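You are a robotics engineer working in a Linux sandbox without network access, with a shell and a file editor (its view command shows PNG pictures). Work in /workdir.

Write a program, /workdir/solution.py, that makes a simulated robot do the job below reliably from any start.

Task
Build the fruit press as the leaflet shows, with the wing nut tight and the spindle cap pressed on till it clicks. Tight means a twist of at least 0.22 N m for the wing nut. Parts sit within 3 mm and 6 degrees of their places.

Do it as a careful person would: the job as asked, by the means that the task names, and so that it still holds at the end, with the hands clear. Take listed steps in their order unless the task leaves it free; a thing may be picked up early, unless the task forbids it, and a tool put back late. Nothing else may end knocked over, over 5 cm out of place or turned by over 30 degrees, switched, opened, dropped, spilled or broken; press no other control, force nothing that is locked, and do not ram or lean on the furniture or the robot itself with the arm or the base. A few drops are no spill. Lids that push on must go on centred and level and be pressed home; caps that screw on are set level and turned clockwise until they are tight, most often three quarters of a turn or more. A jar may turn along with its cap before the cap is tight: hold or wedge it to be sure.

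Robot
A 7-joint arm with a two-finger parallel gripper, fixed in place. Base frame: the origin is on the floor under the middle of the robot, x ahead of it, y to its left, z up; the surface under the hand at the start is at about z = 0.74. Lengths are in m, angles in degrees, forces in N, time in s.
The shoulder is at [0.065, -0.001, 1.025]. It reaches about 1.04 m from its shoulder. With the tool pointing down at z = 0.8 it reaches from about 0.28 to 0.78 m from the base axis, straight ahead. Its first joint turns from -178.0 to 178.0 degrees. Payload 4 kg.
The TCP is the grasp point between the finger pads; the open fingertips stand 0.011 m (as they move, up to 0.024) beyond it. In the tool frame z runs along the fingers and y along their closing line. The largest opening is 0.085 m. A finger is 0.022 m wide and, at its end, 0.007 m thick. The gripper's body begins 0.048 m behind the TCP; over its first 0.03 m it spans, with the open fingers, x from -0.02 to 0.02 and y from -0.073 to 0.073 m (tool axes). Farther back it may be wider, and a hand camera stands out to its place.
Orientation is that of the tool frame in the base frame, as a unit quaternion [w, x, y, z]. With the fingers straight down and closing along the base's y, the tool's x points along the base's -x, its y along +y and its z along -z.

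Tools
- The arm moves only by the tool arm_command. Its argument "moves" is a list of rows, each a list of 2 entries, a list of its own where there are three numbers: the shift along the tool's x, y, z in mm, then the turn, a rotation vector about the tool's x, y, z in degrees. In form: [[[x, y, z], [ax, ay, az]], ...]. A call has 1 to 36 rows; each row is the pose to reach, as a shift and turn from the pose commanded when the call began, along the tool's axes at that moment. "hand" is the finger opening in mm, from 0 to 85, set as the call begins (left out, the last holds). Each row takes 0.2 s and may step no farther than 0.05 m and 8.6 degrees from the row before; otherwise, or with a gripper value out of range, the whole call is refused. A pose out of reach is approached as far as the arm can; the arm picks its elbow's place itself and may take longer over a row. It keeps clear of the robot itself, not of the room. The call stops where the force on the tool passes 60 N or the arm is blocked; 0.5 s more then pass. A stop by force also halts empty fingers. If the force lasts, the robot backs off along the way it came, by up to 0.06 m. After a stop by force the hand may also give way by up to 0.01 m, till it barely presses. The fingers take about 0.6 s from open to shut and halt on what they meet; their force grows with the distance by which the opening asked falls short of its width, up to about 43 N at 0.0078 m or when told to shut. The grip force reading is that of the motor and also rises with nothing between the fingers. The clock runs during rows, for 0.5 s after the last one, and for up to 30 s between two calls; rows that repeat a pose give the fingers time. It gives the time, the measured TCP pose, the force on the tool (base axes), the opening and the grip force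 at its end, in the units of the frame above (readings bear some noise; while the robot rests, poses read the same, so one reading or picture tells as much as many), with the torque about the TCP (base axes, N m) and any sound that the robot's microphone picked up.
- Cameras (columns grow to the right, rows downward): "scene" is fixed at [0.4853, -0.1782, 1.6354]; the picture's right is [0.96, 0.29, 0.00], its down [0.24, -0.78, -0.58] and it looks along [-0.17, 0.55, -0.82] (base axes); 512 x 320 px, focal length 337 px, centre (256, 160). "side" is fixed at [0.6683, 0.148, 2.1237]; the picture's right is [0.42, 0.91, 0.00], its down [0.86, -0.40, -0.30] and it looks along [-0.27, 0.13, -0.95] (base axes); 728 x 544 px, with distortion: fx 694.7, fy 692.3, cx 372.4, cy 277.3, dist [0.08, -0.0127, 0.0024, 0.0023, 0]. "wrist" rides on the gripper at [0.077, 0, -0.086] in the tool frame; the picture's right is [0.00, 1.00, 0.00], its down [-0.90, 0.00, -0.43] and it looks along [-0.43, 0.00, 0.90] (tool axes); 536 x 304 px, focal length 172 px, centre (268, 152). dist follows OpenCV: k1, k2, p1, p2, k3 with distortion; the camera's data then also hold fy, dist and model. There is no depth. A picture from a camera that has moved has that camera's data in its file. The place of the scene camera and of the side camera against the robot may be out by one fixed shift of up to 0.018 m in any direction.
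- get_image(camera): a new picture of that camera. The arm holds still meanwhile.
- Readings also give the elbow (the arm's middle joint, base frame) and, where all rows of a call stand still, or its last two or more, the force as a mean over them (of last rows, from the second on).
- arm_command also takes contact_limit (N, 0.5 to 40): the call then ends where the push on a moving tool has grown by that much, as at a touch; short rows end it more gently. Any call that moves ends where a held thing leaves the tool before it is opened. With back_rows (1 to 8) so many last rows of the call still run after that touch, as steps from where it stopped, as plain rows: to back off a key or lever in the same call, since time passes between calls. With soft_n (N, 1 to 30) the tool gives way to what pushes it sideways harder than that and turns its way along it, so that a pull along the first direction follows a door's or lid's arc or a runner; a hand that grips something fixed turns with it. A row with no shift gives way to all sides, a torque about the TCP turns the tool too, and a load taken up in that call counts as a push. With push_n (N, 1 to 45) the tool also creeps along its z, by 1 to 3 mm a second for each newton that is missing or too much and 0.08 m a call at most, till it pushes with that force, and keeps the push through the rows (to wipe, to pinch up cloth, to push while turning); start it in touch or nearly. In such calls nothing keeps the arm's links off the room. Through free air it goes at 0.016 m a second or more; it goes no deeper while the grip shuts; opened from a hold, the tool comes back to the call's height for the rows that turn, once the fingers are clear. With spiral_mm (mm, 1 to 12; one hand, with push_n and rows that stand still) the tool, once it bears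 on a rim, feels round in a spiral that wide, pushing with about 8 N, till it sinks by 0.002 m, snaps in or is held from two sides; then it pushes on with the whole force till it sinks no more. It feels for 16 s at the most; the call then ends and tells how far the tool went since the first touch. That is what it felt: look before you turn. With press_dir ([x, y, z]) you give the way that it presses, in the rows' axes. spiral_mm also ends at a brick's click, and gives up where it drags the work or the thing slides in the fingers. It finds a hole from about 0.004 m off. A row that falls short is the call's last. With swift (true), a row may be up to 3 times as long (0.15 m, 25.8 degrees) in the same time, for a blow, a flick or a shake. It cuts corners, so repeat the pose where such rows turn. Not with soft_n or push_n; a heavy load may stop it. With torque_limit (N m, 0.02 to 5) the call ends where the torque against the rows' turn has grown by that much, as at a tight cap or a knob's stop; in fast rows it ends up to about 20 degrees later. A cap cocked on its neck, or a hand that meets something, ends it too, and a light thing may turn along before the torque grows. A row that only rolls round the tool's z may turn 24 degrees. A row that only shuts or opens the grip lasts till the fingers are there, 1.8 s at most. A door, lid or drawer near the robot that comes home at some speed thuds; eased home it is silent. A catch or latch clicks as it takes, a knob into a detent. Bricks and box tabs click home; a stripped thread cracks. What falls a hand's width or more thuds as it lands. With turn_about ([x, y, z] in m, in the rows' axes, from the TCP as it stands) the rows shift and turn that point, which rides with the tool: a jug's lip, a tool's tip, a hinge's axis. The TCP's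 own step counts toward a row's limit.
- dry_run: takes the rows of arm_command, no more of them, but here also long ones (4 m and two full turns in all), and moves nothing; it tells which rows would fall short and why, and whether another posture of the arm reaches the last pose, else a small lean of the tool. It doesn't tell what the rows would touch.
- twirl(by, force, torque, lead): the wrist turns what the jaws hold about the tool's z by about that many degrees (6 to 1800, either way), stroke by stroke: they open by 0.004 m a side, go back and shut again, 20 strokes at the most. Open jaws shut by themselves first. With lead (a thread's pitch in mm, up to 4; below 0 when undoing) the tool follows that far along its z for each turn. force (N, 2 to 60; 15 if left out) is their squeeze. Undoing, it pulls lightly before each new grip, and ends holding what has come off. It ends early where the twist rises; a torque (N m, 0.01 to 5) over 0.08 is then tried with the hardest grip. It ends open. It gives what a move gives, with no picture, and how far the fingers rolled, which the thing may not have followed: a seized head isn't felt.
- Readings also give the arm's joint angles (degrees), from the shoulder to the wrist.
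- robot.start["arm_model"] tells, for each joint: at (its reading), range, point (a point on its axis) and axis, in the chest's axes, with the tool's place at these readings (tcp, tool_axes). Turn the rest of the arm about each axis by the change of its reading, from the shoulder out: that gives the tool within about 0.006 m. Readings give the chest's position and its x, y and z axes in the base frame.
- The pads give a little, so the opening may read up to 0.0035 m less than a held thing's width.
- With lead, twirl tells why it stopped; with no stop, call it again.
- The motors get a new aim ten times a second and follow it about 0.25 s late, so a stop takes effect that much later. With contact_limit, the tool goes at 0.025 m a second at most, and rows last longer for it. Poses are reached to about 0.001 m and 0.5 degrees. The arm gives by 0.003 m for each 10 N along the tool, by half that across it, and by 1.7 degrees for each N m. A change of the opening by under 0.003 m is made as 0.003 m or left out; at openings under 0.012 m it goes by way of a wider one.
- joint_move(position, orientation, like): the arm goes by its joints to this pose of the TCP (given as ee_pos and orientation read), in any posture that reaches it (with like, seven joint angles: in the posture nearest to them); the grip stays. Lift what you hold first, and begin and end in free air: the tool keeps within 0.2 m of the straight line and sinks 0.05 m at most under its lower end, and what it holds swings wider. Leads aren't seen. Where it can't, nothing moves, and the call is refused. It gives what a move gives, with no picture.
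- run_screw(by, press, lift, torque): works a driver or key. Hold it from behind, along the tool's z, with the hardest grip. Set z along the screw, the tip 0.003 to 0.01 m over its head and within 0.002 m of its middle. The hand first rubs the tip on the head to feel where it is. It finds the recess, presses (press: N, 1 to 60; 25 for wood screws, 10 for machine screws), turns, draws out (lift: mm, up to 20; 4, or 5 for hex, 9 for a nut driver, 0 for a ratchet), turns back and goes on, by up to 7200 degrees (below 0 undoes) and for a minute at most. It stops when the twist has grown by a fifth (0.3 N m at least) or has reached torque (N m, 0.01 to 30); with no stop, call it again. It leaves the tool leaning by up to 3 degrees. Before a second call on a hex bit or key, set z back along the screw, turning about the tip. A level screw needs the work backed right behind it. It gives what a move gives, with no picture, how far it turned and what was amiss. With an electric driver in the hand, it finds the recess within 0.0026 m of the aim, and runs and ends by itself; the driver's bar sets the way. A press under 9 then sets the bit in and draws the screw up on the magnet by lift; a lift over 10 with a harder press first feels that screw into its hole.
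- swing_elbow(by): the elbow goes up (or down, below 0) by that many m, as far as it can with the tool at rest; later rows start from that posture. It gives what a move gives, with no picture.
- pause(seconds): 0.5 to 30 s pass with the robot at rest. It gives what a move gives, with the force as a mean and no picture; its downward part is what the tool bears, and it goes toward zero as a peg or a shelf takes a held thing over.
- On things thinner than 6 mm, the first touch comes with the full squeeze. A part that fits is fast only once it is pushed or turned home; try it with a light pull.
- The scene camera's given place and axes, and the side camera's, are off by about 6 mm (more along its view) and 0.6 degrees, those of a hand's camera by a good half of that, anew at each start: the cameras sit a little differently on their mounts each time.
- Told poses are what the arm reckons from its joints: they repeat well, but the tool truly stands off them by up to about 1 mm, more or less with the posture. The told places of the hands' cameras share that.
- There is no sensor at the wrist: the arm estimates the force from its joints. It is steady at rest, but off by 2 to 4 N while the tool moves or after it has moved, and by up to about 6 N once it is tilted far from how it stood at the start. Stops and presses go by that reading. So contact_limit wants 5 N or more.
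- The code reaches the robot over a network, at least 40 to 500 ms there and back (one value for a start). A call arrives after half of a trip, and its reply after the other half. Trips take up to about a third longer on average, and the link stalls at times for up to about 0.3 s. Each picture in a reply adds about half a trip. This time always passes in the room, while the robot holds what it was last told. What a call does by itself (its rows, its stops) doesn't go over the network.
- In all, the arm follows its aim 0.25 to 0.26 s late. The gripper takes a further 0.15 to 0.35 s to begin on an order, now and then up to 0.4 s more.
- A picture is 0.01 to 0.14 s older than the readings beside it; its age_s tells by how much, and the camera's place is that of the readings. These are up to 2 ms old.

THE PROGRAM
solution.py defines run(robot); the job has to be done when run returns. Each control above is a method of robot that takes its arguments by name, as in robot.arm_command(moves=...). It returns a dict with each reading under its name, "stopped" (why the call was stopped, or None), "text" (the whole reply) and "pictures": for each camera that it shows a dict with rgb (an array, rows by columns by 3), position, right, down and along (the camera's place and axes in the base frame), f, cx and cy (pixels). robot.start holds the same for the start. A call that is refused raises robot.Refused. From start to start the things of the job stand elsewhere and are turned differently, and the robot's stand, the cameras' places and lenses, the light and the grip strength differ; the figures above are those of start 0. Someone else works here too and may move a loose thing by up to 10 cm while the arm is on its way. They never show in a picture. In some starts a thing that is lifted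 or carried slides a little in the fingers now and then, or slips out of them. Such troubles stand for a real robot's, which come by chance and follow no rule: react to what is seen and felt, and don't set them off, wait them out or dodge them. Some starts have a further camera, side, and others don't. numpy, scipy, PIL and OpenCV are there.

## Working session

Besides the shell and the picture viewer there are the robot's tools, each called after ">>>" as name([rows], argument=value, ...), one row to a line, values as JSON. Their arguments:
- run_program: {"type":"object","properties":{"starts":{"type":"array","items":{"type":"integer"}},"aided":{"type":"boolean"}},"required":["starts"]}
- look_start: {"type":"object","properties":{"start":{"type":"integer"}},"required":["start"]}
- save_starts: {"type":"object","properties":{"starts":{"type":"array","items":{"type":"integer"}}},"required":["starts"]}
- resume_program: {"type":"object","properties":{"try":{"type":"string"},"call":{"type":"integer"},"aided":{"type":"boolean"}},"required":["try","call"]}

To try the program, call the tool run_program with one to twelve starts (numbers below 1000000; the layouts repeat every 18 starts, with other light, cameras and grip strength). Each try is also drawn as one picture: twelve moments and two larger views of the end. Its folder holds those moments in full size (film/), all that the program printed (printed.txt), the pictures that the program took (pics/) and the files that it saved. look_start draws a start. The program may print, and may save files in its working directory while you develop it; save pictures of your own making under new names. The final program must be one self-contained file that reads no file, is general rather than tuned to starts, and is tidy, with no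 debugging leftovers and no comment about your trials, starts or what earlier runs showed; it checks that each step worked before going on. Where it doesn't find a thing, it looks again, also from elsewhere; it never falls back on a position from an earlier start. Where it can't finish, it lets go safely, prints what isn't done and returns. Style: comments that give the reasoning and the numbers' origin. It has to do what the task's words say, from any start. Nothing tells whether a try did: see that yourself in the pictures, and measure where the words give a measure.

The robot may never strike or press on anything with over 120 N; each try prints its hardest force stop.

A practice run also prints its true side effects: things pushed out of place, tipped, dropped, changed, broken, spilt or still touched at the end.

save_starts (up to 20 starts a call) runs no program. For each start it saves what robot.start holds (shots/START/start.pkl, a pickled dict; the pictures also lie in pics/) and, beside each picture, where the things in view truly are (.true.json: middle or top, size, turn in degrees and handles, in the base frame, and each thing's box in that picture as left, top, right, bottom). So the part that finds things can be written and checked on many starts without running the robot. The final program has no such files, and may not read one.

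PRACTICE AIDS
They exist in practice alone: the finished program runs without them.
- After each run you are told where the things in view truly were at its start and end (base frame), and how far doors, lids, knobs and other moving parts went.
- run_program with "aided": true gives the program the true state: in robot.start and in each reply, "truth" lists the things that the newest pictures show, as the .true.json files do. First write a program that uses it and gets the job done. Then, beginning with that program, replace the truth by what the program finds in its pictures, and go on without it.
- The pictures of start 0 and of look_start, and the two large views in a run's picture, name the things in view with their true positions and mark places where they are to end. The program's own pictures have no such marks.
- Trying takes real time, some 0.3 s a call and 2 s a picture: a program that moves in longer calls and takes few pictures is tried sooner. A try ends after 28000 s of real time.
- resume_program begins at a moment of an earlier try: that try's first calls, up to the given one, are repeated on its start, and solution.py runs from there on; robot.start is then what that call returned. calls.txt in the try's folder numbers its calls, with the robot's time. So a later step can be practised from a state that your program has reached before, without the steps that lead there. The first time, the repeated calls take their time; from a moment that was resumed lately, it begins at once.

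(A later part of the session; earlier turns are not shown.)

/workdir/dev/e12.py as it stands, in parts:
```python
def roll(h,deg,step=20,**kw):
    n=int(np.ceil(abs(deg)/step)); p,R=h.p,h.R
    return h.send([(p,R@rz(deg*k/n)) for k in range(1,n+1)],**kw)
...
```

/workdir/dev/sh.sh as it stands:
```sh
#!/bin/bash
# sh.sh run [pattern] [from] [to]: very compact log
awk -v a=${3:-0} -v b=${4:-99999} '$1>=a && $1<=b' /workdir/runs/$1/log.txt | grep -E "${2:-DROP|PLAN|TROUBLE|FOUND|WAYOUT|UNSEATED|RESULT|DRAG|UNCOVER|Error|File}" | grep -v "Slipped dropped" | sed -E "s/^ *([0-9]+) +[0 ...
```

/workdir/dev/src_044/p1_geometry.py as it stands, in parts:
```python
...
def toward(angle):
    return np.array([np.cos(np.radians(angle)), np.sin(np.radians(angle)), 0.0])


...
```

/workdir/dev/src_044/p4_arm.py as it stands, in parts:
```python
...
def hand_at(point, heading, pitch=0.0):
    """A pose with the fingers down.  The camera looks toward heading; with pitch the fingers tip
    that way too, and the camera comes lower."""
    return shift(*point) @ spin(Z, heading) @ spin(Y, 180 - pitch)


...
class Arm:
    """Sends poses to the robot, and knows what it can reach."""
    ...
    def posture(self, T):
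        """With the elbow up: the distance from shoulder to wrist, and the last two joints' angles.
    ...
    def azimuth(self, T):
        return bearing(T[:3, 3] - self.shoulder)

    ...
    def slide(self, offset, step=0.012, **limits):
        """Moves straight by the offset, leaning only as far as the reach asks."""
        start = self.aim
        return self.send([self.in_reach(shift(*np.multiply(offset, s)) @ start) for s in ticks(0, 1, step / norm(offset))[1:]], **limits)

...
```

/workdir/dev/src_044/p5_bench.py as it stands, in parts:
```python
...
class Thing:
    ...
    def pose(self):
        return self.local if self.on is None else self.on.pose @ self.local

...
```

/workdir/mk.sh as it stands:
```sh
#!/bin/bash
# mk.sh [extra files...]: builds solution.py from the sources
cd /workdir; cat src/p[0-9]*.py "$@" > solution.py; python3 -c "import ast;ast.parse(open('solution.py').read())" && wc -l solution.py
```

View /workdir/runs/044_start8012/film.png

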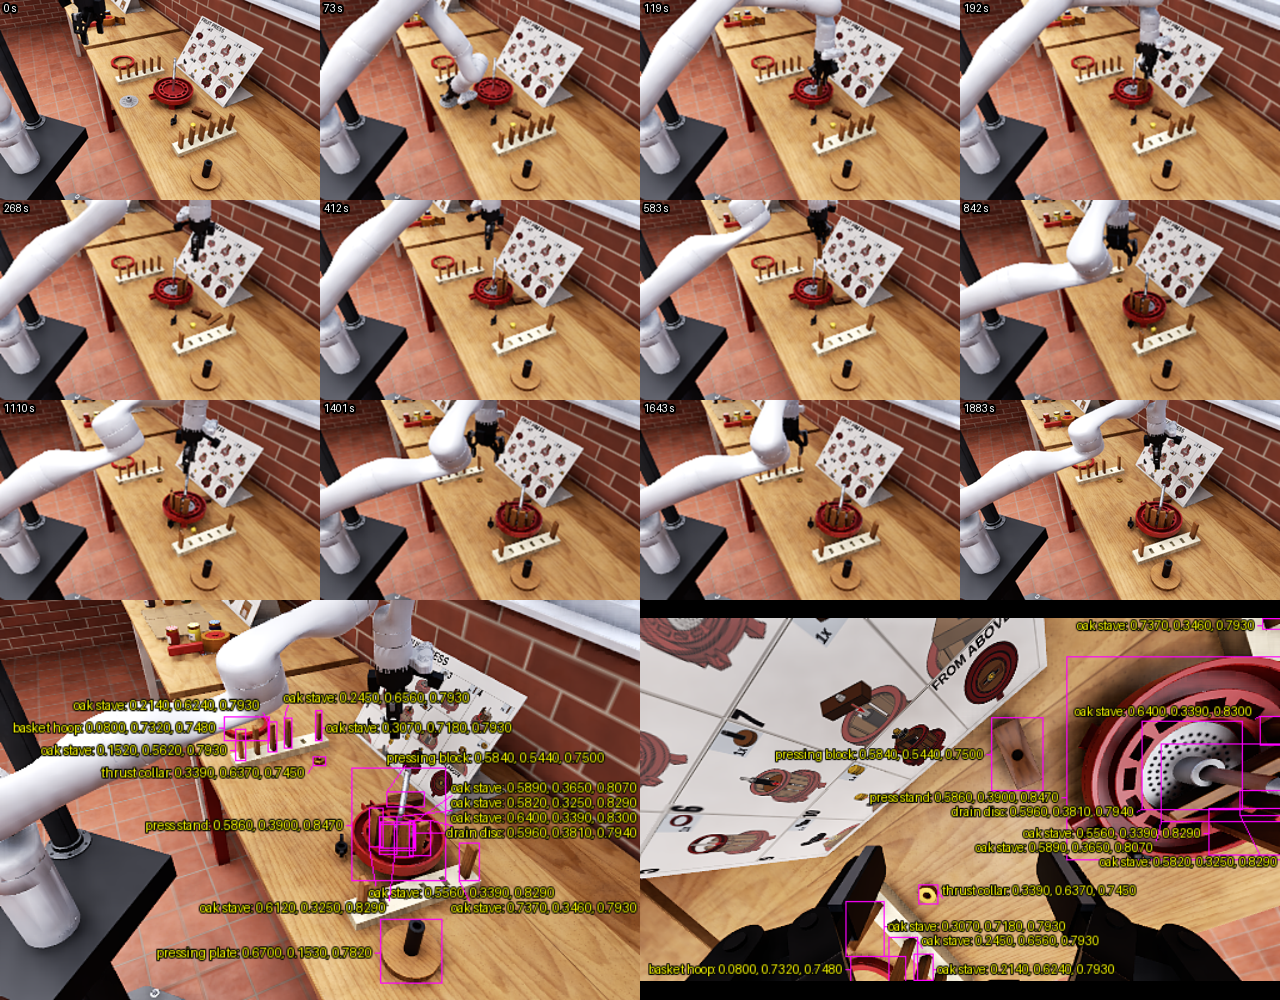

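```bash
cd /workdir/dev && W=175 ./sh.sh 044_start8012 "." 250 330 | grep -v "follow \(stave\|rack\|collar\|nut\|cap\|block\)" | cut -c1-160
```

```text
250 send 3 - [.2597 .6713 .877] err [-.4 .0 -.5] .4 F [-.1 1.1 -.3] Tz -.11 gap .0339 
250 PLAN stave cost 3.0/.3 pitch -5 w 22 slant 5 [.276 .687 .794] -> stand [.462 .583 .782] tilt 0 .2s
251 send 9 .036 [.2813 .6929 .8851] err [-.4 .4 .3] .4 F [.5 -.9 -.4] Tz .03 gap .0371 
253 send 8 - CL9 [.2824 .6922 .8504] err [.5 -.3 -.5] .3 F [-.9 -1.2 -1.0] Tz -.03 gap .0371 
254 send 1 0 [.2823 .6922 .8507] err [.4 -.3 -.2] .3 F [-.3 -1.0 -.6] Tz -.09 gap .0218 
255 send 2 - [.2818 .6922 .8753] err [-.0 -.3 .4] .2 F [-.2 -.5 -2.2] Tz -.02 gap .0218 
255 RESULT ok stave 65
256 send 15 - [.4388 .6297 .9993] err [-24.9 38.6 88.5] 13.2 F [-3.0 .2 .3] Tz -.01 gap .0218 ['out of reach approached as far as the arm can: row 9 (row 9']
257 held stave .72 ([-.5 .4 -.3] [.1 .3 -.0]) [.4384 .6284 .9412] 6.6 
257 follow stand True share .75 ([-.6 .1 .0] [-.0 .0 -.3]) [.4449 .5283 .8476] 
258 send 3 - [.448 .6139 .9632] err [-15.8 22.4 52.1] 7.5 F [-.7 -.6 -1.3] Tz .01 gap .0218 ['out of reach approached as far as the arm can: row 2 (row 2']
259 held stave .75 ([-.1 -.2 -.5] [.1 .1 .0]) [.4469 .61 .9048] 3.9 
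259 follow stand True share .74 ([-.2 -.3 -.0] [-.0 .0 -.2]) [.4446 .5282 .8476] 
260 send 2 - [.4518 .6078 .9519] err [-11.6 16.4 40.3] 6.2 F [-.5 -1.0 -1.5] Tz -.05 gap .0218 ['out of reach approached as far as the arm can: row 1 (row 1']
261 held stave .75 ([-.1 .2 .1] [.1 -.0 -.0]) [.4505 .6032 .8936] 3.3 
261 follow stand True share .77 ([.2 .2 -.0] [-.0 .0 -.0]) [.4449 .5282 .8476] 
262 send 2 - [.4515 .6056 .947] err [-12.2 14.0 35.5] 5.7 F [.3 -1.5 -1.3] Tz .02 gap .0218 ['out of reach approached as far as the arm can: row 1 (row 1']
263 held stave .7 ([.2 .2 .3] [.1 -.2 -.0]) [.4501 .6012 .889 ] 3.5 
263 follow stand True share .73 ([-.2 -.1 .0] [.0 -.0 .0]) [.4448 .5283 .8476] 
264 send 2 - [.4534 .6019 .9404] err [-10.2 10.2 29.2] 5.3 F [-.4 -1.4 -.1] Tz -.07 gap .0218 ['out of reach approached as far as the arm can: row 1 (row 1']
265 held stave .74 ([.4 .4 -.1] [.1 -.3 -.0]) [.4519 .5974 .8823] 3.5 
265 follow stand True share .74 ([-.2 .1 .0] [-.0 .0 -.1]) [.4447 .5285 .8476] 
266 send 1 - [.4541 .6006 .9379] err [-9.8 8.6 26.6] 4.9 F [-.8 -.7 -.3] Tz -.08 gap .0218 ['out of reach approached as far as the arm can: row 1 (row 1']
267 held stave .74 ([-.1 -.0 -.1] [-.0 .0 .0]) [.4525 .5958 .8798] 3.3 
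267 follow stand True share .72 ([.3 -.3 -.0] [-.0 .0 -.0]) [.4448 .5281 .8476] 
268 send 1 - [.4544 .5981 .9345] err [-9.5 6.4 23.2] 4.5 F [-.9 -1.2 -1.2] Tz -.13 gap .0218 ['out of reach approached as far as the arm can: row 1 (row 1']
269 held stave .77 ([-.2 -.7 -.2] [-.1 .0 .1]) [.4533 .5925 .8762] 2.8 
269 follow stand True share .72 ([.1 .2 .0] [.0 -.0 .1]) [.445 .5281 .8476] 
270 send 1 - [.4553 .597 .9316] err [-8.3 5.0 20.0] 4.5 F [-.3 -.8 -.8] Tz -.15 gap .0218 ['out of reach approached as far as the arm can: row 1 (row 1']
271 held stave .74 ([-.1 .5 .3] [.1 -.0 -.0]) [.4536 .5914 .8736] 2.8 
271 follow stand True share .7 ([-.1 -.1 .0] [.0 -.0 .2]) [.4448 .5282 .8476] 
272 send 1 - [.4553 .5966 .9301] err [-8.3 4.4 18.8] 4.3 F [.6 -.9 -.3] Tz -.15 gap .0218 ['out of reach approached as far as the arm can: row 1 (row 1']
273 held stave .74 ([-.2 .3 -.3] [.1 .1 -.0]) [.4536 .5909 .8718] 2.7 
273 follow stand True share .72 ([.1 .2 -.0] [-.0 .0 -.0]) [.4451 .5282 .8476] 
274 send 1 - [.4553 .5961 .9296] err [-8.5 3.9 18.0] 4.2 F [.5 -1.2 -.9] Tz -.12 gap .0218 ['out of reach approached as far as the arm can: row 1 (row 1']
275 held stave .78 ([.2 -.6 -.3] [-.2 -.2 .0]) [.4538 .5904 .871 ] 2.9 
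275 follow stand True share .73 ([.1 -.1 -.0] [.0 -.0 .1]) [.4451 .528 .8476] 
276 send 1 - [.4557 .5951 .9284] err [-7.9 2.9 16.6] 4.4 F [1.0 -.7 -.7] Tz -.1 gap .0218 ['out of reach approached as far as the arm can: row 1 (row 1']
277 held stave .73 ([-.1 .1 -.5] [-.0 .1 -.0]) [.4542 .5894 .8693] 2.8 
277 follow stand True share .74 ([.1 -.1 -.0] [.0 -.0 .0]) [.4451 .5279 .8476] 
278 send 1 - [.4549 .5948 .9268] err [-8.7 2.8 14.5] 3.9 F [-.4 -.1 -.9] Tz .0 gap .0218 ['out of reach approached as far as the arm can: row 1 (row 1']
279 held stave .78 ([-.2 -.2 .2] [.0 .1 -.0]) [.4537 .5886 .8679] 2.6 
279 follow stand True share .77 ([-.0 .0 .0] [.0 -.0 .1]) [.4451 .5279 .8476] 
280 send 1 - [.455 .5946 .9258] err [-8.4 2.4 13.6] 3.9 F [.2 -.1 -.7] Tz .02 gap .0218 ['out of reach approached as far as the arm can: row 1 (row 1']
281 held stave .79 ([.3 .1 -.0] [.0 -.2 -.0]) [.4537 .5884 .8669] 2.7 
281 follow stand True share .74 ([-.1 .1 .0] [.0 -.0 .1]) [.4451 .528 .8476] 
282 send 1 - [.4552 .5937 .9246] err [-8.2 1.2 12.4] 4.1 F [-.4 -.6 -1.1] Tz .12 gap .0218 ['out of reach approached as far as the arm can: row 1 (row 1']
283 held stave .77 ([-.1 -.0 -.2] [-.1 .0 -.0]) [.4538 .5875 .8655] 2.7 
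283 follow stand True share .75 ([-.1 -.1 .0] [.0 -.0 .0]) [.4449 .5281 .8476] 
284 send 1 - [.4553 .5932 .9235] err [-8.0 .6 11.2] 3.9 F [-1.2 -.7 -.7] Tz .16 gap .0218 ['out of reach approached as far as the arm can: row 1 (row 1']
285 held stave .75 ([-.3 -.3 .3] [-.1 .1 .0]) [.4543 .5868 .8646] 2.7 
285 follow stand True share .74 ([-.1 .1 .0] [-.0 .0 -.0]) [.4449 .5282 .8476] 
286 send 1 - [.4557 .5928 .9226] err [-7.5 -.0 10.5] 3.8 F [-.2 .1 -1.3] Tz .09 gap .0218 ['out of reach approached as far as the arm can: row 1 (row 1']
287 held stave .74 ([.2 .5 -.2] [.1 -.1 -.0]) [.4543 .5866 .8635] 2.9 
287 follow stand True share .74 ([.2 -.0 -.0] [.0 -.0 .0]) [.445 .528 .8476] 
288 send 1 - [.4553 .5923 .9225] err [-8.4 -.4 10.2] 3.7 F [-.1 .8 -.7] Tz .08 gap .0218 ['out of reach approached as far as the arm can: row 1 (row 1']
288 TROUBLE Missed the stave does not go home
289 send 18 - [.4548 .5916 .9292] err [-143.3 318.8 51.0] 27.1 F [-.5 -.5 -2.0] Tz .04 gap .0218 ['out of reach approached as far as the arm can: row 1 (row 1']
290 held stave .73 ([-.0 -.2 -.5] [-.1 -.0 -.0]) [.4537 .5848 .8697] 2.5 
291 TROUBLE Slipped a part has slipped
291 send 9 - [.579 .3171 .8866] err [-19.1 44.0 7.9] 3.3 F [1.9 .7 -.7] Tz -.13 gap .0 ['stopped in row 8: the held thing left the tool; the commande']
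292 send 1 .006 [.5799 .3166 .8865] err [.9 -.5 -.1] .4 F [3.4 .5 -1.5] Tz -.21 gap .0055 
292 stave ... [.5722 .3109 .8274] 1 
293 send 21 .085 [.5676 .3188 .9993] err [53.7 -6.3 -.7] 101.6 F [-.3 .1 -.8] Tz .01 gap .085 ['out of reach approached as far as the arm can: row 7 (row 7']
295 send 3 .085 [.5678 .3186 .9996] err [-18.7 -50.6 -.4] 12.3 F [-.4 .2 -.7] Tz .01 gap .085 ['out of reach approached as far as the arm can: row 1 (row 1']
297 send 12 .085 [.6307 .297 .9999] err [.2 .4 -.1] .3 F [-.8 -.3 -.6] Tz -.02 gap .085 
299 send 13 .085 [.5579 .2521 1.0002] err [-.1 -.5 .2] .3 F [-.7 -1.9 -.9] Tz -.04 gap .085 
300 follow plate True share (.79 .76) ([-.2 .2 .0] [.0 .0 .0]) [.6702 .1536 .7825] 
300 guesses .24 [294 296 298 300] [.572 .311 .74 ] [(.36 [.533 .417 .786] 32 -)
302 send 18 - {'hand': 85.0} [.5219 .3563 .9998] err [18.5 -63.0 84.3] 106.2 F [-1.0 -.4 .9] Tz .08 gap .085 ['out of reach approached as far as the arm can: ro
302 send 41 .085 [.5219 .3563 .9998] err [18.5 -63.0 84.3] 106.2 F [-1.0 -.4 .9] Tz .08 gap .085 ['out of reach approached as far as the arm can: row 1 (row 1']
304 send 8 .085 [.5215 .3574 .9997] err [-13.7 -90.0 94.2] 16.2 F [-.6 -.6 .7] Tz .1 gap .085 ['out of reach approached as far as the arm can: row 1 (row 1']
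306 send 15 .085 [.563 .4173 .9128] err [-.2 1.7 17.3] 1.3 F [-2.2 .7 24.8] Tz -.09 gap .085 
308 send 13 .085 [.5313 .3873 .8945] err [-.1 -.2 -1.0] .5 F [1.3 -.9 -1.1] Tz -.02 gap .085 
309 guesses .09 [303 305 307 309] [.533 .417 .786] [(.37 [.487 .539 .883] 90 -)
311 send 13 - {'hand': 85.0} [.5456 .3975 .8949] err [-7.6 -10.3 39.9] 103.8 F [4.9 1.2 .4] Tz -.04 gap .085 ['out of reach approached as far as the arm can: ro
311 send 37 .085 [.5456 .3975 .8949] err [-7.6 -10.3 39.9] 103.8 F [4.9 1.2 .4] Tz -.04 gap .085 ['out of reach approached as far as the arm can: row 1 (row 1']
313 send 6 .085 [.5456 .3975 .8949] err [-41.2 -36.2 39.9] 13.8 F [5.0 1.2 .2] Tz -.04 gap .085 ['out of reach approached as far as the arm can: row 1 (row 1']
315 send 13 .085 [.6107 .4007 .8542] err [-2.0 .5 -.8] .4 F [-.7 -1.0 1.7] Tz -.04 gap .085 
317 send 13 .085 [.5798 .3676 .8539] err [.7 -6.6 -1.1] .5 F [.2 -11.3 .2] Tz .52 gap .085 
318 guesses .09 [312 314 316 318] [.583 .404 .745] [(.27 [.511 .487 .914] 55 -)
320 send 15 - {'hand': 85.0} [.45 .4557 .9988] err [74.3 -53.2 -1.2] 110.3 F [.3 .9 .0] Tz -.17 gap .085 ['out of reach approached as far as the arm can: row 1 
320 send 42 .085 [.45 .4557 .9988] err [74.3 -53.2 -1.2] 110.3 F [.3 .9 .0] Tz -.17 gap .085 ['out of reach approached as far as the arm can: row 1 (row 1']
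322 send 6 .085 [.4499 .4558 .9996] err [24.5 -121.8 -.4] 20.5 F [.0 .9 -.6] Tz -.2 gap .085 ['out of reach approached as far as the arm can: row 3 (row 3']
324 send 10 .085 [.4943 .5279 .9999] err [.2 -.0 -.1] .3 F [-.2 -.9 .1] Tz -.05 gap .085 
326 send 13 .085 [.4442 .4596 1.0003] err [-.2 .4 .3] .2 F [.3 -.3 -1.8] Tz -.16 gap .085 
327 follow stand False share .13 ([.0 .0 -.0] [.0 .0 .0]) [.445 .528 .8476] 
327 guesses .24 [321 323 325 327] [.435 .518 .74 ] [(.45 [.604 .571 .751] 90 -)
329 send 17 - {'hand': 85.0} [.5123 .5168 .9983] err [-61.8 -53.8 87.3] 123.8 F [-.7 -.2 -.5] Tz .01 gap .085 ['out of reach approached as far as the arm can: r
329 send 38 .085 [.5123 .5168 .9983] err [-61.8 -53.8 87.3] 123.8 F [-.7 -.2 -.5] Tz .01 gap .085 ['out of reach approached as far as the arm can: row 1 (row 1'
```

```bash
cd /workdir/runs && awk '$1>=146 && $1<=262' 044_start8012/log.txt | grep send | sed -E 's/^ *([0-9]+) +[0-9.]+ +send ([0-9]+).*d(0\.[0-9]+) j6 ([^ ]+) j7 ([^ ]+) j3 ([-0-9]+).*/\1:\4 \5 \6/' | tr '\n' '|'; echo; grep -m3 "out of reach" 044_start8012/log.txt | cut -c1-300; sed -n '250,258p' 044_start8012/calls.txt | cut -c1-400; for f in 0[34]*/log.txt; do c=$(grep -c "out of reach" $f); m=$(grep -oE "j3 -?[0-9]+" $f | awk '{v=$2<0?-$2:$2; if(v>m)m=v} END{print m}'); [ $c -gt 0 -o ${m:-0} -gt 25 ] && echo -n "${f%/log.txt}:$c/$m "; done
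```

```text
147:89/89 133/132 -9|149:78/78 23/25 4|151:76/76 23/25 4|152:76/76 23/25 4|153:79/79 23/25 4|154:38/38 59/54 -6|156:36/36 63/56 -8|158:34/34 64/56 -8|159:34/34 63/56 -8|160:37/37 63/56 -8|161:51/44 -20/-23 -11|163:51/42 -16/-18 -11|164:51/42 -17/-19 -11|165:51/44 -20/-23 -11|166:14/1 110/79 -23|168:14/-4 122/80 -28|169:15/-6 124/83 -30|170:15/-5 124/83 -30|171:14/3 104/81 -20|172:74/76 16/24 22|174:69/71 16/25 21|175:69/71 16/25 21|176:73/74 16/24 22|177:86/87 -9/-4 24|179:83/84 -9/-3 24|180:85/87 -9/-4 24|182:82/83 -9/-3 23|183:83/84 -9/-3 23|184:88/89 -9/-4 23|186:88/89 -28/-24 22|188:83/83 -28/-23 22|189:81/82 -28/-23 21|190:85/86 -28/-23 21|191:95/95 18/21 16|192:87/88 19/24 20|193:87/88 19/24 20|194:103/103 131/133 8|196:88/88 42/45 18|198:88/89 -42/-38 24|200:103/104 -131/-126 29|202:83/86 -133/-121 32|204:100/100 -43/-40 20|206:90/90 44/47 15|208:85/85 133/134 2|210:89/89 -9/-5 20|212:83/84 -10/-5 20|213:83/84 -10/-5 20|214:87/88 -10/-5 20|215:59/61 18/28 17|217:56/57 18/29 18|218:56/57 18/29 18|219:60/62 18/28 18|220:91/92 18/20 10|222:90/90 18/20 11|223:90/90 18/20 11|224:91/92 18/20 10|225:31/42 -99/-72 31|227:29/40 -98/-71 30|228:29/40 -98/-71 30|229:32/43 -100/-73 32|230:60/60 18/25 12|232:55/56 19/26 12|233:55/56 19/26 12|234:58/59 19/26 12|235:85/85 -10/-7 12|237:81/82 -10/-6 14|238:81/81 -10/-6 14|239:87/87 -10/-6 14|241:47/54 -26/-24 10|243:46/52 -21/-19 9|244:46/52 -21/-19 9|245:47/53 -25/-23 9|246:28/-12 -107/99 29|248:27/-9 -115/95 32|249:27/-9 -115/95 32|250:28/-13 -107/97 28|251:86/-86 -28/149 -14|253:82/-84 -29/145 -27|254:82/-83 -29/145 -27|255:86/-87 -28/146 -28|256:91/-96 4/175 -70|258:87/-101 10/176 -102|260:86/-101 11/176 -102|262:84/-101 12/175 -102|
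256 582.3    send 15 None  [0.4388, 0.6297, 0.9993] err [-24.9, 38.6, 88.5] 13.2 F [-3.0, 0.2, 0.3] Tz -0.01 gap 0.0218 d0.727 j6 91/-96 j7 4/175 j3 -70 ['out of reach, approached as far as the arm can: row 9 (row 9']
258 584.7    send 3 None  [0.448, 0.6139, 0.9632] err [-15.8, 22.4, 52.1] 7.5 F [-0.7, -0.6, -1.3] Tz 0.01 gap 0.0218 d0.720 j6 87/-101 j7 10/176 j3 -102 ['out of reach, approached as far as the arm can: row 2 (row 2']
260 587.4    send 2 None  [0.4518, 0.6078, 0.9519] err [-11.6, 16.4, 40.3] 6.2 F [-0.5, -1.0, -1.5] Tz -0.05 gap 0.0218 d0.717 j6 86/-101 j7 11/176 j3 -102 ['out of reach, approached as far as the arm can: row 1 (row 1']
250 569.0 s arm_command
251 572.1 s arm_command
252 572.5 s get_image
253 575.2 s arm_command
254 576.8 s arm_command
255 578.0 s arm_command
256 582.3 s arm_command
257 582.6 s get_image
258 584.7 s arm_command
031_start105:0/107 034_start102:0/104 037_start107:0/98 038_start107:0/91 039_start5004:0/79 039_start5005:0/71 039_start5006:0/50 039_start5007:0/56 039_start5008:0/67 039_start5009:0/58 039_start5016:0/65 039_start5017:0/67 039_start5018:0/75 039_start5019:0/80 039_start5020:0/55 039_start5021:0/53 040_start113:0/35 040_start5009:0/39 040_start5010:0/64 040_start5011:0/68 040_start5012:0/70 040_start5013:0/71 040_start5014:0/76 040_start5015:0/57 040_start5022:0/88 040_start5023:0/71 040_start5024:0/63 040_start5025:0/62 041_start7000:0/34 041_start7001:0/48 041_start7002:0/76 041_start7003:0/72 041_start7004:0/48 041_start7005:0/54 041_start7006:0/87 041_start7007:0/41 041_start7014:0/71 041_start7015:0/81 041_start7016:0/74 041_start7017:0/64 042_start113:0/61 042_start5015:0/68 042_start7001:0/56 042_start7004:0/71 043_start8010:0/93 043_start8011:0/66 043_start8012:56/77 043_start8013:449/173 043_start8014:0/90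 043_start8015:0/92 043_start8016:0/103 043_start8017:0/71 043_start8018:0/67 043_start8019:0/60 043_start8020:0/75 043_start8021:0/59 044_start8012:161/144 044_start8013:0/59 044_start8018:0/52 044_start8019:0/79 044_start8022:0/60 044_start8023:0/61 
```

```bash
cd /workdir && cat > dev/jm.py <<'EOF'

def run(robot):
    import pickle
    print(robot.start["joint angles"], robot.start["ee_pos"])
    robot.start = dict(robot.start)
    robot.start.setdefault("arm_model", {"point": [[0.06, 0, 0], [0, 0, 0]]}); robot.start.setdefault("chest position", [0, 0, 1.025])
    arm = Arm(robot); print(arm.shoulder)
    arm.slide((1.03 - arm.pose[2, 3]) * Z); print(np.round(arm.pose[:3, 3], 3), np.round(arm.posture(arm.pose)))
    az = arm.azimuth(arm.pose)
    T = hand_at(arm.shoulder + 0.45 * toward(az) + 0.05 * Z, az + 180)
    print("roll", arm.posture(T))
    q = np.roll(Rotation.from_matrix(T[:3, :3]).as_quat(), 1)
    try:
        r = robot.joint_move(position=T[:3, 3].tolist(), orientation=q.tolist(), like=[az, 20, 0, 80, 0, 80, 0])
        print(r["text"][:700])
    except robot.Refused as e: print("refused", e)
EOF
./mk.sh dev/jm.py
```

```text
2109 solution.py
```

>>> resume_program(try="044_start8012", call=250)

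```text
start 8012: the program ran to its end; ended at 583 s after 2 calls; force stops 0; side effects: none; picture: runs/045_start8012/film.png
truly, at the start (base frame, m): press stand middle [0.435, 0.518, 0.847], turned -46.0 degrees; drain disc middle [0.259, 0.429, 0.752], turned 148.0 degrees; pressing plate middle [0.67, 0.153, 0.782], turned -28.0 degrees; basket hoop middle [0.08, 0.732, 0.748], turned 110.0 degrees; pressing block middle [0.598, 0.456, 0.75], turned -15.0 degrees; thrust collar middle [0.339, 0.637, 0.745], turned 16.0 degrees; oak stave middle [0.307, 0.718, 0.793], turned -45.0 degrees; oak stave middle [0.687, 0.358, 0.793], turned -46.0 degrees; oak stave middle [0.214, 0.624, 0.793], turned -45.0 degrees; oak stave middle [0.592, 0.266, 0.793], turned -46.0 degrees; oak stave middle [0.719, 0.388, 0.793], turned -46.0 degrees; oak stave middle [0.245, 0.656, 0.793], turned -45.0 degrees; oak stave middle [0.624, 0.296, 0.793], turned -46.0 degrees; oak stave middle [0.152, 0.562, 0.793], turned -45.0 degrees; oak stave middle [0.276, 0.687, 0.793], turned -45.0 degrees; oak stave middle [0.655, 0.327, 0.793], turned -46.0 degrees
truly, at the end (base frame, m): press stand middle [0.435, 0.518, 0.847], turned -46.0 degrees; drain disc middle [0.445, 0.527, 0.794], turned 132.0 degrees; pressing plate middle [0.67, 0.153, 0.782], turned -28.0 degrees; basket hoop middle [0.08, 0.732, 0.748], turned 110.0 degrees; pressing block middle [0.583, 0.54, 0.75], turned 34.0 degrees; thrust collar middle [0.339, 0.637, 0.745], turned 16.0 degrees; oak stave middle [0.307, 0.718, 0.793], turned -45.0 degrees; oak stave middle [0.487, 0.567, 0.829], turned -46.0 degrees; oak stave middle [0.214, 0.624, 0.793], turned -45.0 degrees; oak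 stave middle [0.485, 0.485, 0.829], turned -136.0 degrees; oak stave middle [0.719, 0.388, 0.793], turned -46.0 degrees; oak stave middle [0.245, 0.656, 0.793], turned -45.0 degrees; oak stave middle [0.501, 0.511, 0.829], turned -106.0 degrees; oak stave middle [0.152, 0.562, 0.793], turned -45.0 degrees; oak stave middle [0.277, 0.687, 0.793], turned 135.0 degrees; oak stave middle [0.501, 0.541, 0.829], turned -76.0 degrees
[101.5, 47.5, 27.7, 91.2, -137.0, -13.4, 97.0] [0.2597, 0.6716, 0.8771]
[0.0601 0.     1.0249]
[0.26  0.672 1.03 ] [  1.  38. -71.]
roll (np.float64(0.5759689661778662), np.float64(83.05112756217572), np.float64(-2.3801032248834053e-14))
t: 583.2
ee_pos: [0.1883, 0.4312, 1.075]
orientation: [-0.001, 0.803, 0.596, 0.001]
ft_force: [-1.6, 1.3, -1.2]
ft_torque: [-0.19, -0.05, -0.09]
finger_gap: 0.0339
grasp_force: 0.1
joint angles: [73.0, 19.0, -0.2, 78.0, -0.1, 82.8, 0.0]
elbow: [0.1049, 0.129, 1.4229]
chest position: [0.0001, -0.0, 1.0249]
chest axes: [[1.0, 0.0, 0.0], [0.0, 1.0, 0.0], [0.0, 0.0, 1.0]]
```

>>> resume_program(try="044_start8012", call=260)

```text
start 8012: the program ran to its end; ended at 590 s after 2 calls; force stops 0; side effects: fp stave8 is still touched; picture: runs/046_start8012/film.png
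truly, at the start (base frame, m): press stand middle [0.435, 0.518, 0.847], turned -46.0 degrees; drain disc middle [0.259, 0.429, 0.752], turned 148.0 degrees; pressing plate middle [0.67, 0.153, 0.782], turned -28.0 degrees; basket hoop middle [0.08, 0.732, 0.748], turned 110.0 degrees; pressing block middle [0.598, 0.456, 0.75], turned -15.0 degrees; thrust collar middle [0.339, 0.637, 0.745], turned 16.0 degrees; oak stave middle [0.307, 0.718, 0.793], turned -45.0 degrees; oak stave middle [0.687, 0.358, 0.793], turned -46.0 degrees; oak stave middle [0.214, 0.624, 0.793], turned -45.0 degrees; oak stave middle [0.592, 0.266, 0.793], turned -46.0 degrees; oak stave middle [0.719, 0.388, 0.793], turned -46.0 degrees; oak stave middle [0.245, 0.656, 0.793], turned -45.0 degrees; oak stave middle [0.624, 0.296, 0.793], turned -46.0 degrees; oak stave middle [0.152, 0.562, 0.793], turned -45.0 degrees; oak stave middle [0.276, 0.687, 0.793], turned -45.0 degrees; oak stave middle [0.655, 0.327, 0.793], turned -46.0 degrees
truly, at the end (base frame, m): press stand middle [0.435, 0.518, 0.847], turned -46.0 degrees; drain disc middle [0.445, 0.527, 0.794], turned 132.0 degrees; pressing plate middle [0.67, 0.153, 0.782], turned -28.0 degrees; basket hoop middle [0.08, 0.732, 0.748], turned 110.0 degrees; pressing block middle [0.583, 0.54, 0.75], turned 34.0 degrees; thrust collar middle [0.339, 0.637, 0.745], turned 16.0 degrees; oak stave middle [0.307, 0.718, 0.793], turned -45.0 degrees; oak stave middle [0.487, 0.567, 0.829], turned -46.0 degrees; oak stave middle [0.214, 0.624, 0.793], turned -45.0 degrees; oak stave middle [0.485, 0.485, 0.829], turned -136.0 degrees; oak stave middle [0.719, 0.388, 0.793], turned -46.0 degrees; oak stave middle [0.245, 0.656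, 0.793], turned -45.0 degrees; oak stave middle [0.501, 0.511, 0.829], turned -106.0 degrees; oak stave middle [0.152, 0.562, 0.793], turned -45.0 degrees; oak stave middle [0.449, 0.604, 0.902], turned 159.0 degrees; oak stave middle [0.501, 0.541, 0.829], turned -76.0 degrees
[47.2, 73.9, -102.0, 24.3, -84.7, -101.2, 175.9] [0.4518, 0.6077, 0.9521]
[0.0601 0.     1.0249]
[0.45  0.607 0.96 ] [ 1. 85. 11.]
roll (np.float64(0.5759689661778662), np.float64(83.05112756217572), np.float64(-1.2753962898920148e-14))
refused it found no way there; nothing moved
```

```bash
cd /workdir/dev && W=175 ./sh.sh 044_start8012 "." 42 112 | cut -c1-135 | awk 'NR<=28 || NR>84'; cd ../runs; grep -c "follow \(stand\|rack\) False" 0[234]*/log.txt | grep -v ":0" | tr '\n' ' '; echo; grep -c "does not go home" 0[34]*/log.txt 029*/log.txt | grep -v ":0" | tr '\n' ' '
```

```text
42 follow stand True share .72 ([-.0 .1 .0] [-.0 .0 -.0]) [.4452 .5273 .8476] 
42 follow stave True share .84 ([-.1 -.0 .0] [.0 .0 .0]) [.4854 .4856 .8296] 
42 SEATED stave ([-.1 -.0 .0] [.0 .0 .0])
42 PLAN stave cost 1.8/.0 pitch 0 w 22 slant 0 [.624 .297 .794] -> stand [.501 .511 .782] tilt 0 .3s
43 send 17 .036 [.6294 .3018 .8832] err [-.8 -1.2 -.7] .3 F [1.2 -.7 -.4] Tz -.06 gap .0359 
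44 follow rack True share .77 ([.0 .1 .0] [.0 .0 -.0]) [.6395 .3121 .751 ] 
44 follow stave True share .84 ([-.1 -.1 .0] [-.0 .0 .0]) [.6237 .2968 .7935] 
45 send 8 - CL9 [.6309 .3033 .8507] err [.7 .3 -.3] .3 F [-.4 -.9 .6] Tz -.25 gap .0359 
46 send 1 0 [.6308 .3034 .8513] err [.6 .4 .3] .3 F [-.3 -1.0 1.0] Tz -.25 gap .0218 
47 send 2 - [.631 .3031 .8758] err [.8 .1 .8] .4 F [-1.0 .7 -2.0] Tz -.12 gap .0218 
48 send 17 - [.5095 .5087 .912] err [-.8 .0 .6] .3 F [1.2 -.4 -1.2] Tz -.03 gap .0218 
49 held stave .83 ([.3 .6 -.4] [.2 -.3 -.0]) [.5002 .5118 .8538] .2 
49 follow stand True share .74 ([-.0 .1 .0] [-.0 .0 -.1]) [.4452 .5274 .8476] 
50 send 6 - CL9 [.5111 .5089 .8989] err [1.0 .9 14.1] .0 F [-.4 .7 -.2] Tz .01 gap .0218 ['stopped in row 6: the force on the tool chan
51 send 2 - [.5109 .5088 .9128] err [-.2 -.1 1.0] .0 F [-.1 -1.1 -1.3] Tz -.1 gap .0218 
52 held stave .85 ([-4.7 -1.1 -6.6] [-.4 2.9 .0]) [.4992 .5118 .8479] 2.8 
52 follow stand True share .72 ([-.1 -.2 -.0] [-.0 .0 -.0]) [.4451 .5273 .8476] 
53 send 1 - [.5098 .5079 .9187] err [.5 -.9 -.3] .2 F [.3 .1 -1.7] Tz .0 gap .0218 
54 held stave .78 ([-.3 -.0 1.2] [-.1 .0 -.0]) [.5012 .5104 .8545] .2 
54 follow stand True share .69 ([.0 -.0 -.0] [-.0 .0 -.0]) [.445 .5273 .8476] 
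55 send 6 - CL9 [.5085 .5088 .9017] err [-.7 .0 10.9] .2 F [1.1 -1.4 1.2] Tz -.06 gap .0218 ['stopped in row 6: the force on the tool c
56 send 3 - CL13.5 [.5094 .509 .9014] err [.9 .2 10.6] .5 F [-.3 -3.5 14.1] Tz -.03 gap .0218 
57 send 2 - [.5087 .5087 .9071] err [.2 -.1 -.2] .2 F [.2 -1.4 -1.1] Tz -.14 gap .0218 
58 held stave .81 ([.8 .1 -.9] [-.0 -.5 -.0]) [.5006 .5112 .842 ] .7 
58 follow stand True share .71 ([.0 .2 .0] [-.0 .0 -.0]) [.4452 .5273 .8476] 
59 send 1 - [.5098 .508 .918] err [-.9 -.1 -.6] .2 F [.4 -.6 -.8] Tz -.01 gap .0218 
60 held stave .79 ([-1.5 -.2 .1] [-.1 .9 .0]) [.5 .5108 .8531] 1.1 
60 follow stand True share .72 ([-.2 -.1 .0] [.0 -.0 .0]) [.4449 .5274 .8476] 
102 send 4 .036 [.5981 .2728 .8838] err [-.5 .3 -.1] .2 F [1.1 -1.5 -.6] Tz -.07 gap .0367 
103 follow rack True share .77 ([-.0 .1 .0] [.0 .0 -.1]) [.6395 .3121 .751 ] 
103 follow stave True share .88 ([-.0 .1 .0] [.0 -.0 .0]) [.5919 .2664 .7935] 
104 send 8 - CL9 [.5987 .272 .8509] err [.4 -.6 -.1] .4 F [.2 1.1 1.5] Tz .02 gap .0367 
105 send 1 0 [.5987 .272 .8511] err [.4 -.6 .1] .4 F [.3 1.1 1.7] Tz .02 gap .0218 
106 send 2 - [.5983 .2716 .8747] err [-.1 -1.0 -.3] .4 F [1.1 .7 -2.5] Tz -.07 gap .0218 
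107 send 16 - [.5081 .5079 .9113] err [-1.1 -1.0 .1] .5 F [-.5 .5 -.2] Tz .06 gap .0218 
108 held stave .76 ([-.4 .9 1.0] [.3 .1 -.0]) [.4993 .511 .8547] .2 
108 follow stand True share .74 ([-.1 -.2 -.0] [.0 -.0 .0]) [.4449 .5274 .8476] 
109 send 7 - CL9 [.5105 .5084 .8871] err [.9 .4 3.9] .0 F [-.2 -2.6 5.3] Tz .01 gap .0218 
109 lowered stave short .9
110 send 1 .0238 [.5104 .5084 .887] err [.8 .4 3.8] .1 F [.0 -2.0 1.2] Tz .01 gap .0242 
111 send 3 - [.5101 .5077 .9169] err [.5 -.4 -.3] .2 F [-.8 -.4 -1.8] Tz -.07 gap .0242 
112 follow stand True share .76 ([.1 .6 .0] [.0 -.0 .1]) [.4453 .5277 .8476] 
112 follow stave True share .83 ([-.0 .1 .0] [.0 .0 .0]) [.5011 .5117 .8296] 
112 SEATED stave ([-.0 .1 .0] [.0 .0 .0])
112 PLAN stave cost 2.7/.0 pitch 0 w 22 slant 0 [.655 .327 .794] -> stand [.502 .542 .782] tilt 0 .2s
021_start1/log.txt:1 021_start12/log.txt:1 021_start6/log.txt:1 021_start9/log.txt:1 023_start3/log.txt:3 023_start4/log.txt:1 025_start22/log.txt:1 043_start8013/log.txt:2 044_start8012/log.txt:10 
043_start8012/log.txt:1 044_start8012/log.txt:2 
```

```bash
cd /workdir; ls; wc -l src/*; cat mk.sh; cat dev/jm.py; cat src/p4*
```

```text
dev
mk.sh
pics
runs
shots
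solution.py
src
start0
v
   263 src/p1_geometry.py
   115 src/p2_shapes.py
   525 src/p3_vision.py
   165 src/p4_arm.py
   357 src/p5_bench.py
   315 src/p6_plan.py
   353 src/p7_job.py
  2093 total
#!/bin/bash
# mk.sh [extra files...]: builds solution.py from the sources
cd /workdir; cat src/p[0-9]*.py "$@" > solution.py; python3 -c "import ast;ast.parse(open('solution.py').read())" && wc -l solution.py

def run(robot):
    import pickle
    print(robot.start["joint angles"], robot.start["ee_pos"])
    robot.start = dict(robot.start)
    robot.start.setdefault("arm_model", {"point": [[0.06, 0, 0], [0, 0, 0]]}); robot.start.setdefault("chest position", [0, 0, 1.025])
    arm = Arm(robot); print(arm.shoulder)
    arm.slide((1.03 - arm.pose[2, 3]) * Z); print(np.round(arm.pose[:3, 3], 3), np.round(arm.posture(arm.pose)))
    az = arm.azimuth(arm.pose)
    T = hand_at(arm.shoulder + 0.45 * toward(az) + 0.05 * Z, az + 180)
    print("roll", arm.posture(T))
    q = np.roll(Rotation.from_matrix(T[:3, :3]).as_quat(), 1)
    try:
        r = robot.joint_move(position=T[:3, 3].tolist(), orientation=q.tolist(), like=[az, 20, 0, 80, 0, 80, 0])
        print(r["text"][:700])
    except robot.Refused as e: print("refused", e)
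# ------------------------------------------------------------------------------------------ arm

class Stuck(Exception):
    """The work cannot go on."""


class Missed(Stuck):
    """This attempt at a step went wrong; another may do."""


class Slipped(Missed):
    """The held thing has left the fingers."""


class Buried(Missed):
    """Parts of the press keep the hand from a part that has fallen into it, or sits askew in it."""


UPPER_ARM, FOREARM, WRIST_TO_TCP = 0.4208, 0.3143, 0.3095   # from robot.start["arm_model"]
STRETCH, BEND, ROLL = 0.727, 113, 160   # a little inside the limits: 0.735 m, 117 and 175 degrees


def hand_at(point, heading, pitch=0.0):
    """A pose with the fingers down.  The camera looks toward heading; with pitch the fingers tip
    that way too, and the camera comes lower."""
    return shift(*point) @ spin(Z, heading) @ spin(Y, 180 - pitch)


def heading_and_lean(T):
    lean = tipping(-Z, T[:3, 2])
    return bearing(-(spin(lean, -1) @ T)[:3, 0]), lean


def upward(T):
    """The steepest way up for the hand at T that has no part along the fingers' closing line."""
    up = Z - T[2, 1] * T[:3, 1]
    return up / norm(up)


def backed(T, rise):
    return shift(*rise * upward(T)) @ T


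def straight(A, B, step=0.04, turn=8.0):
    """Poses from A (left out) to B, evenly spaced."""
    roll = turn_between(A, B)
    n = max(1, int(np.ceil(max(apart(A, B) / step, norm(roll) / turn))))
    return [shift(*(B - A)[:3, 3] * k / n) @ A @ spin(roll, k / n) for k in range(1, n + 1)]


def thinned(start, path, step=0.045, turn=8.2):
    """As few of a path's closely spaced poses as the limits of a row (0.05 m, 8.6 degrees) allow."""
    rows = [start]
    for here, then in zip(path, path[1:] + [None]):
        if then is None or apart(rows[-1], then) > step or norm(turn_between(rows[-1], then)) > turn:
            rows += straight(rows[-1], here, step, turn)
    return rows[1:]


class Arm:
    """Sends poses to the robot, and knows what it can reach."""

    def __init__(self, robot):
        self.robot, self.mount, self.heard = robot, np.zeros(6), ""
        self.holding = 0.0   # the width of what is gripped
        model = robot.start["arm_model"]
        self.shoulder = np.add(robot.start["chest position"], model["point"][0][:2] + model["point"][1][2:])
        self.read(robot.start)
        self.aim = self.pose

    def read(self, reply):
        self.pose = shift(*reply["ee_pos"])
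        self.pose[:3, :3] = Rotation.from_quat(np.roll(reply["orientation"], -1)).as_matrix()
        self.gap, self.roll = reply["finger_gap"], reply["joint angles"][6]
        self.force, self.torque = np.array(reply["ft_force"]), np.array(reply["ft_torque"])
        self.heard += "".join(line for line in reply["text"].splitlines() if line.startswith("heard"))

    def posture(self, T):
        """With the elbow up: the distance from shoulder to wrist, and the last two joints' angles.
        The bend counts as below 0 where the hand points up from the forearm."""
        span = T[:3, 3] - WRIST_TO_TCP * T[:3, 2] - self.shoulder
        stretch = norm(span)
        along = span / stretch
        up = Z - along[2] * along
        cos = np.clip((stretch ** 2 + FOREARM ** 2 - UPPER_ARM ** 2) / (2 * stretch * FOREARM), -1, 1)
        sin, up = np.sqrt(1 - cos ** 2), up / norm(up)
        forearm, above = (cos * along - sin * up) @ T[:3, :3], (sin * along + cos * up) @ T[:3, 2]
        return stretch, np.degrees(np.arccos(forearm[2])) * (-1 if above > 0.1 else 1), bearing(forearm)

    def in_reach(self, T, pivot=None):
        """T, with the fingers tipped outward about pivot as far as the arm needs to get there."""
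        pivot = T[:3, 3] if pivot is None else pivot
        axis, lean, leaning = np.cross(toward(self.azimuth(T)), Z), 0.0, T
        while lean < 60:
            stretch, bend, _ = self.posture(leaning)
            lack = max((stretch - STRETCH) / 0.006, (bend - BEND) / 3)   # no more than the degrees needed
            if lack <= 0:
                break
            lean += lack + 0.1
            leaning = about(pivot, spin(axis, lean)) @ T
        return leaning

    def azimuth(self, T):
        return bearing(T[:3, 3] - self.shoulder)

    def across(self, A, B, bow=(0, 0, 0)):
        """Closely spaced poses from A, near which the hand is, to B, along an arc whose middle lies
        bow off the straight line.  The hand turns whichever way round keeps the last joint off its stops."""
        (begin, lean_a), (end, lean_b) = heading_and_lean(A), heading_and_lean(B)
        turn = self.posture(self.in_reach(B))[2] - self.roll + self.azimuth(B) - self.azimuth(A)
        turn += wrap(end - begin - turn)
        n = 1 + int(max((apart(A, B) + 2 * norm(bow)) / 0.014, (abs(turn) + norm(lean_b - lean_a)) / 4))
        return [shift(*(A + (B - A) * s)[:3, 3] + 4 * s * (1 - s) * np.array(bow)) @ spin(lean_a + (lean_b - lean_a) * s)
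                @ hand_at((0, 0, 0), begin + turn * s) for s in np.arange(n + 1) / n]

    def send(self, poses, opening=None, **limits):
        """Runs through the poses.  Tells whether something stopped the hand on the way."""
        if opening is not None:
            limits["hand"], self.holding = min(85.0, 1000 * opening), 0.0
        for k in range(0, len(poses), 36):
            rows = poses[k:k + 36]
            moves = [[(1000 * (inv(self.aim) @ P)[:3, 3]).tolist(), turn_between(self.aim, P).tolist()] for P in rows]
            try:
                reply = self.robot.arm_command(moves=moves, **limits)
            except self.robot.Refused as why:
                raise Missed(f"the robot refused a move ({why})") from why
            self.read(reply)
            # Rows count from the pose last commanded, which a stop sets to where the hand got.
            cut_short = reply["stopped"] or "out of reach" in reply["text"]
            self.aim = self.pose if cut_short else rows[-1]
            if "left the tool" in (reply["stopped"] or "") or self.gap < 0.5 * self.holding:
                self.holding = 0.0
                raise Slipped("a part has slipped")
            if reply["stopped"]:
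                return True
            if cut_short and poses[k + 36:]:
                return self.send(straight(self.aim, poses[k + 36]) + poses[k + 37:], **limits)
        return False

    def line(self, T, step=0.04, **limits):
        return self.send(straight(self.aim, T, step), **limits)

    def set_fingers(self, opening):
        self.send([self.aim], opening)

    def grip(self, width):
        """Shuts the fingers.  Tells whether they hold something about that wide."""
        self.set_fingers(0)
        self.holding = self.gap if abs(self.gap - width) < 0.003 + 0.05 * width else 0.0
        return bool(self.holding)

    def slide(self, offset, step=0.012, **limits):
        """Moves straight by the offset, leaning only as far as the reach asks."""
        start = self.aim
        return self.send([self.in_reach(shift(*np.multiply(offset, s)) @ start) for s in ticks(0, 1, step / norm(offset))[1:]], **limits)

    def rest(self):
        """In free air, later moves count from where the hand really is."""
        self.aim = self.pose

    def look(self):
        reply = self.robot.get_image(camera="wrist")
        return View(reply["pictures"]["wrist"], self.pose, self.gap, self.mount)
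```

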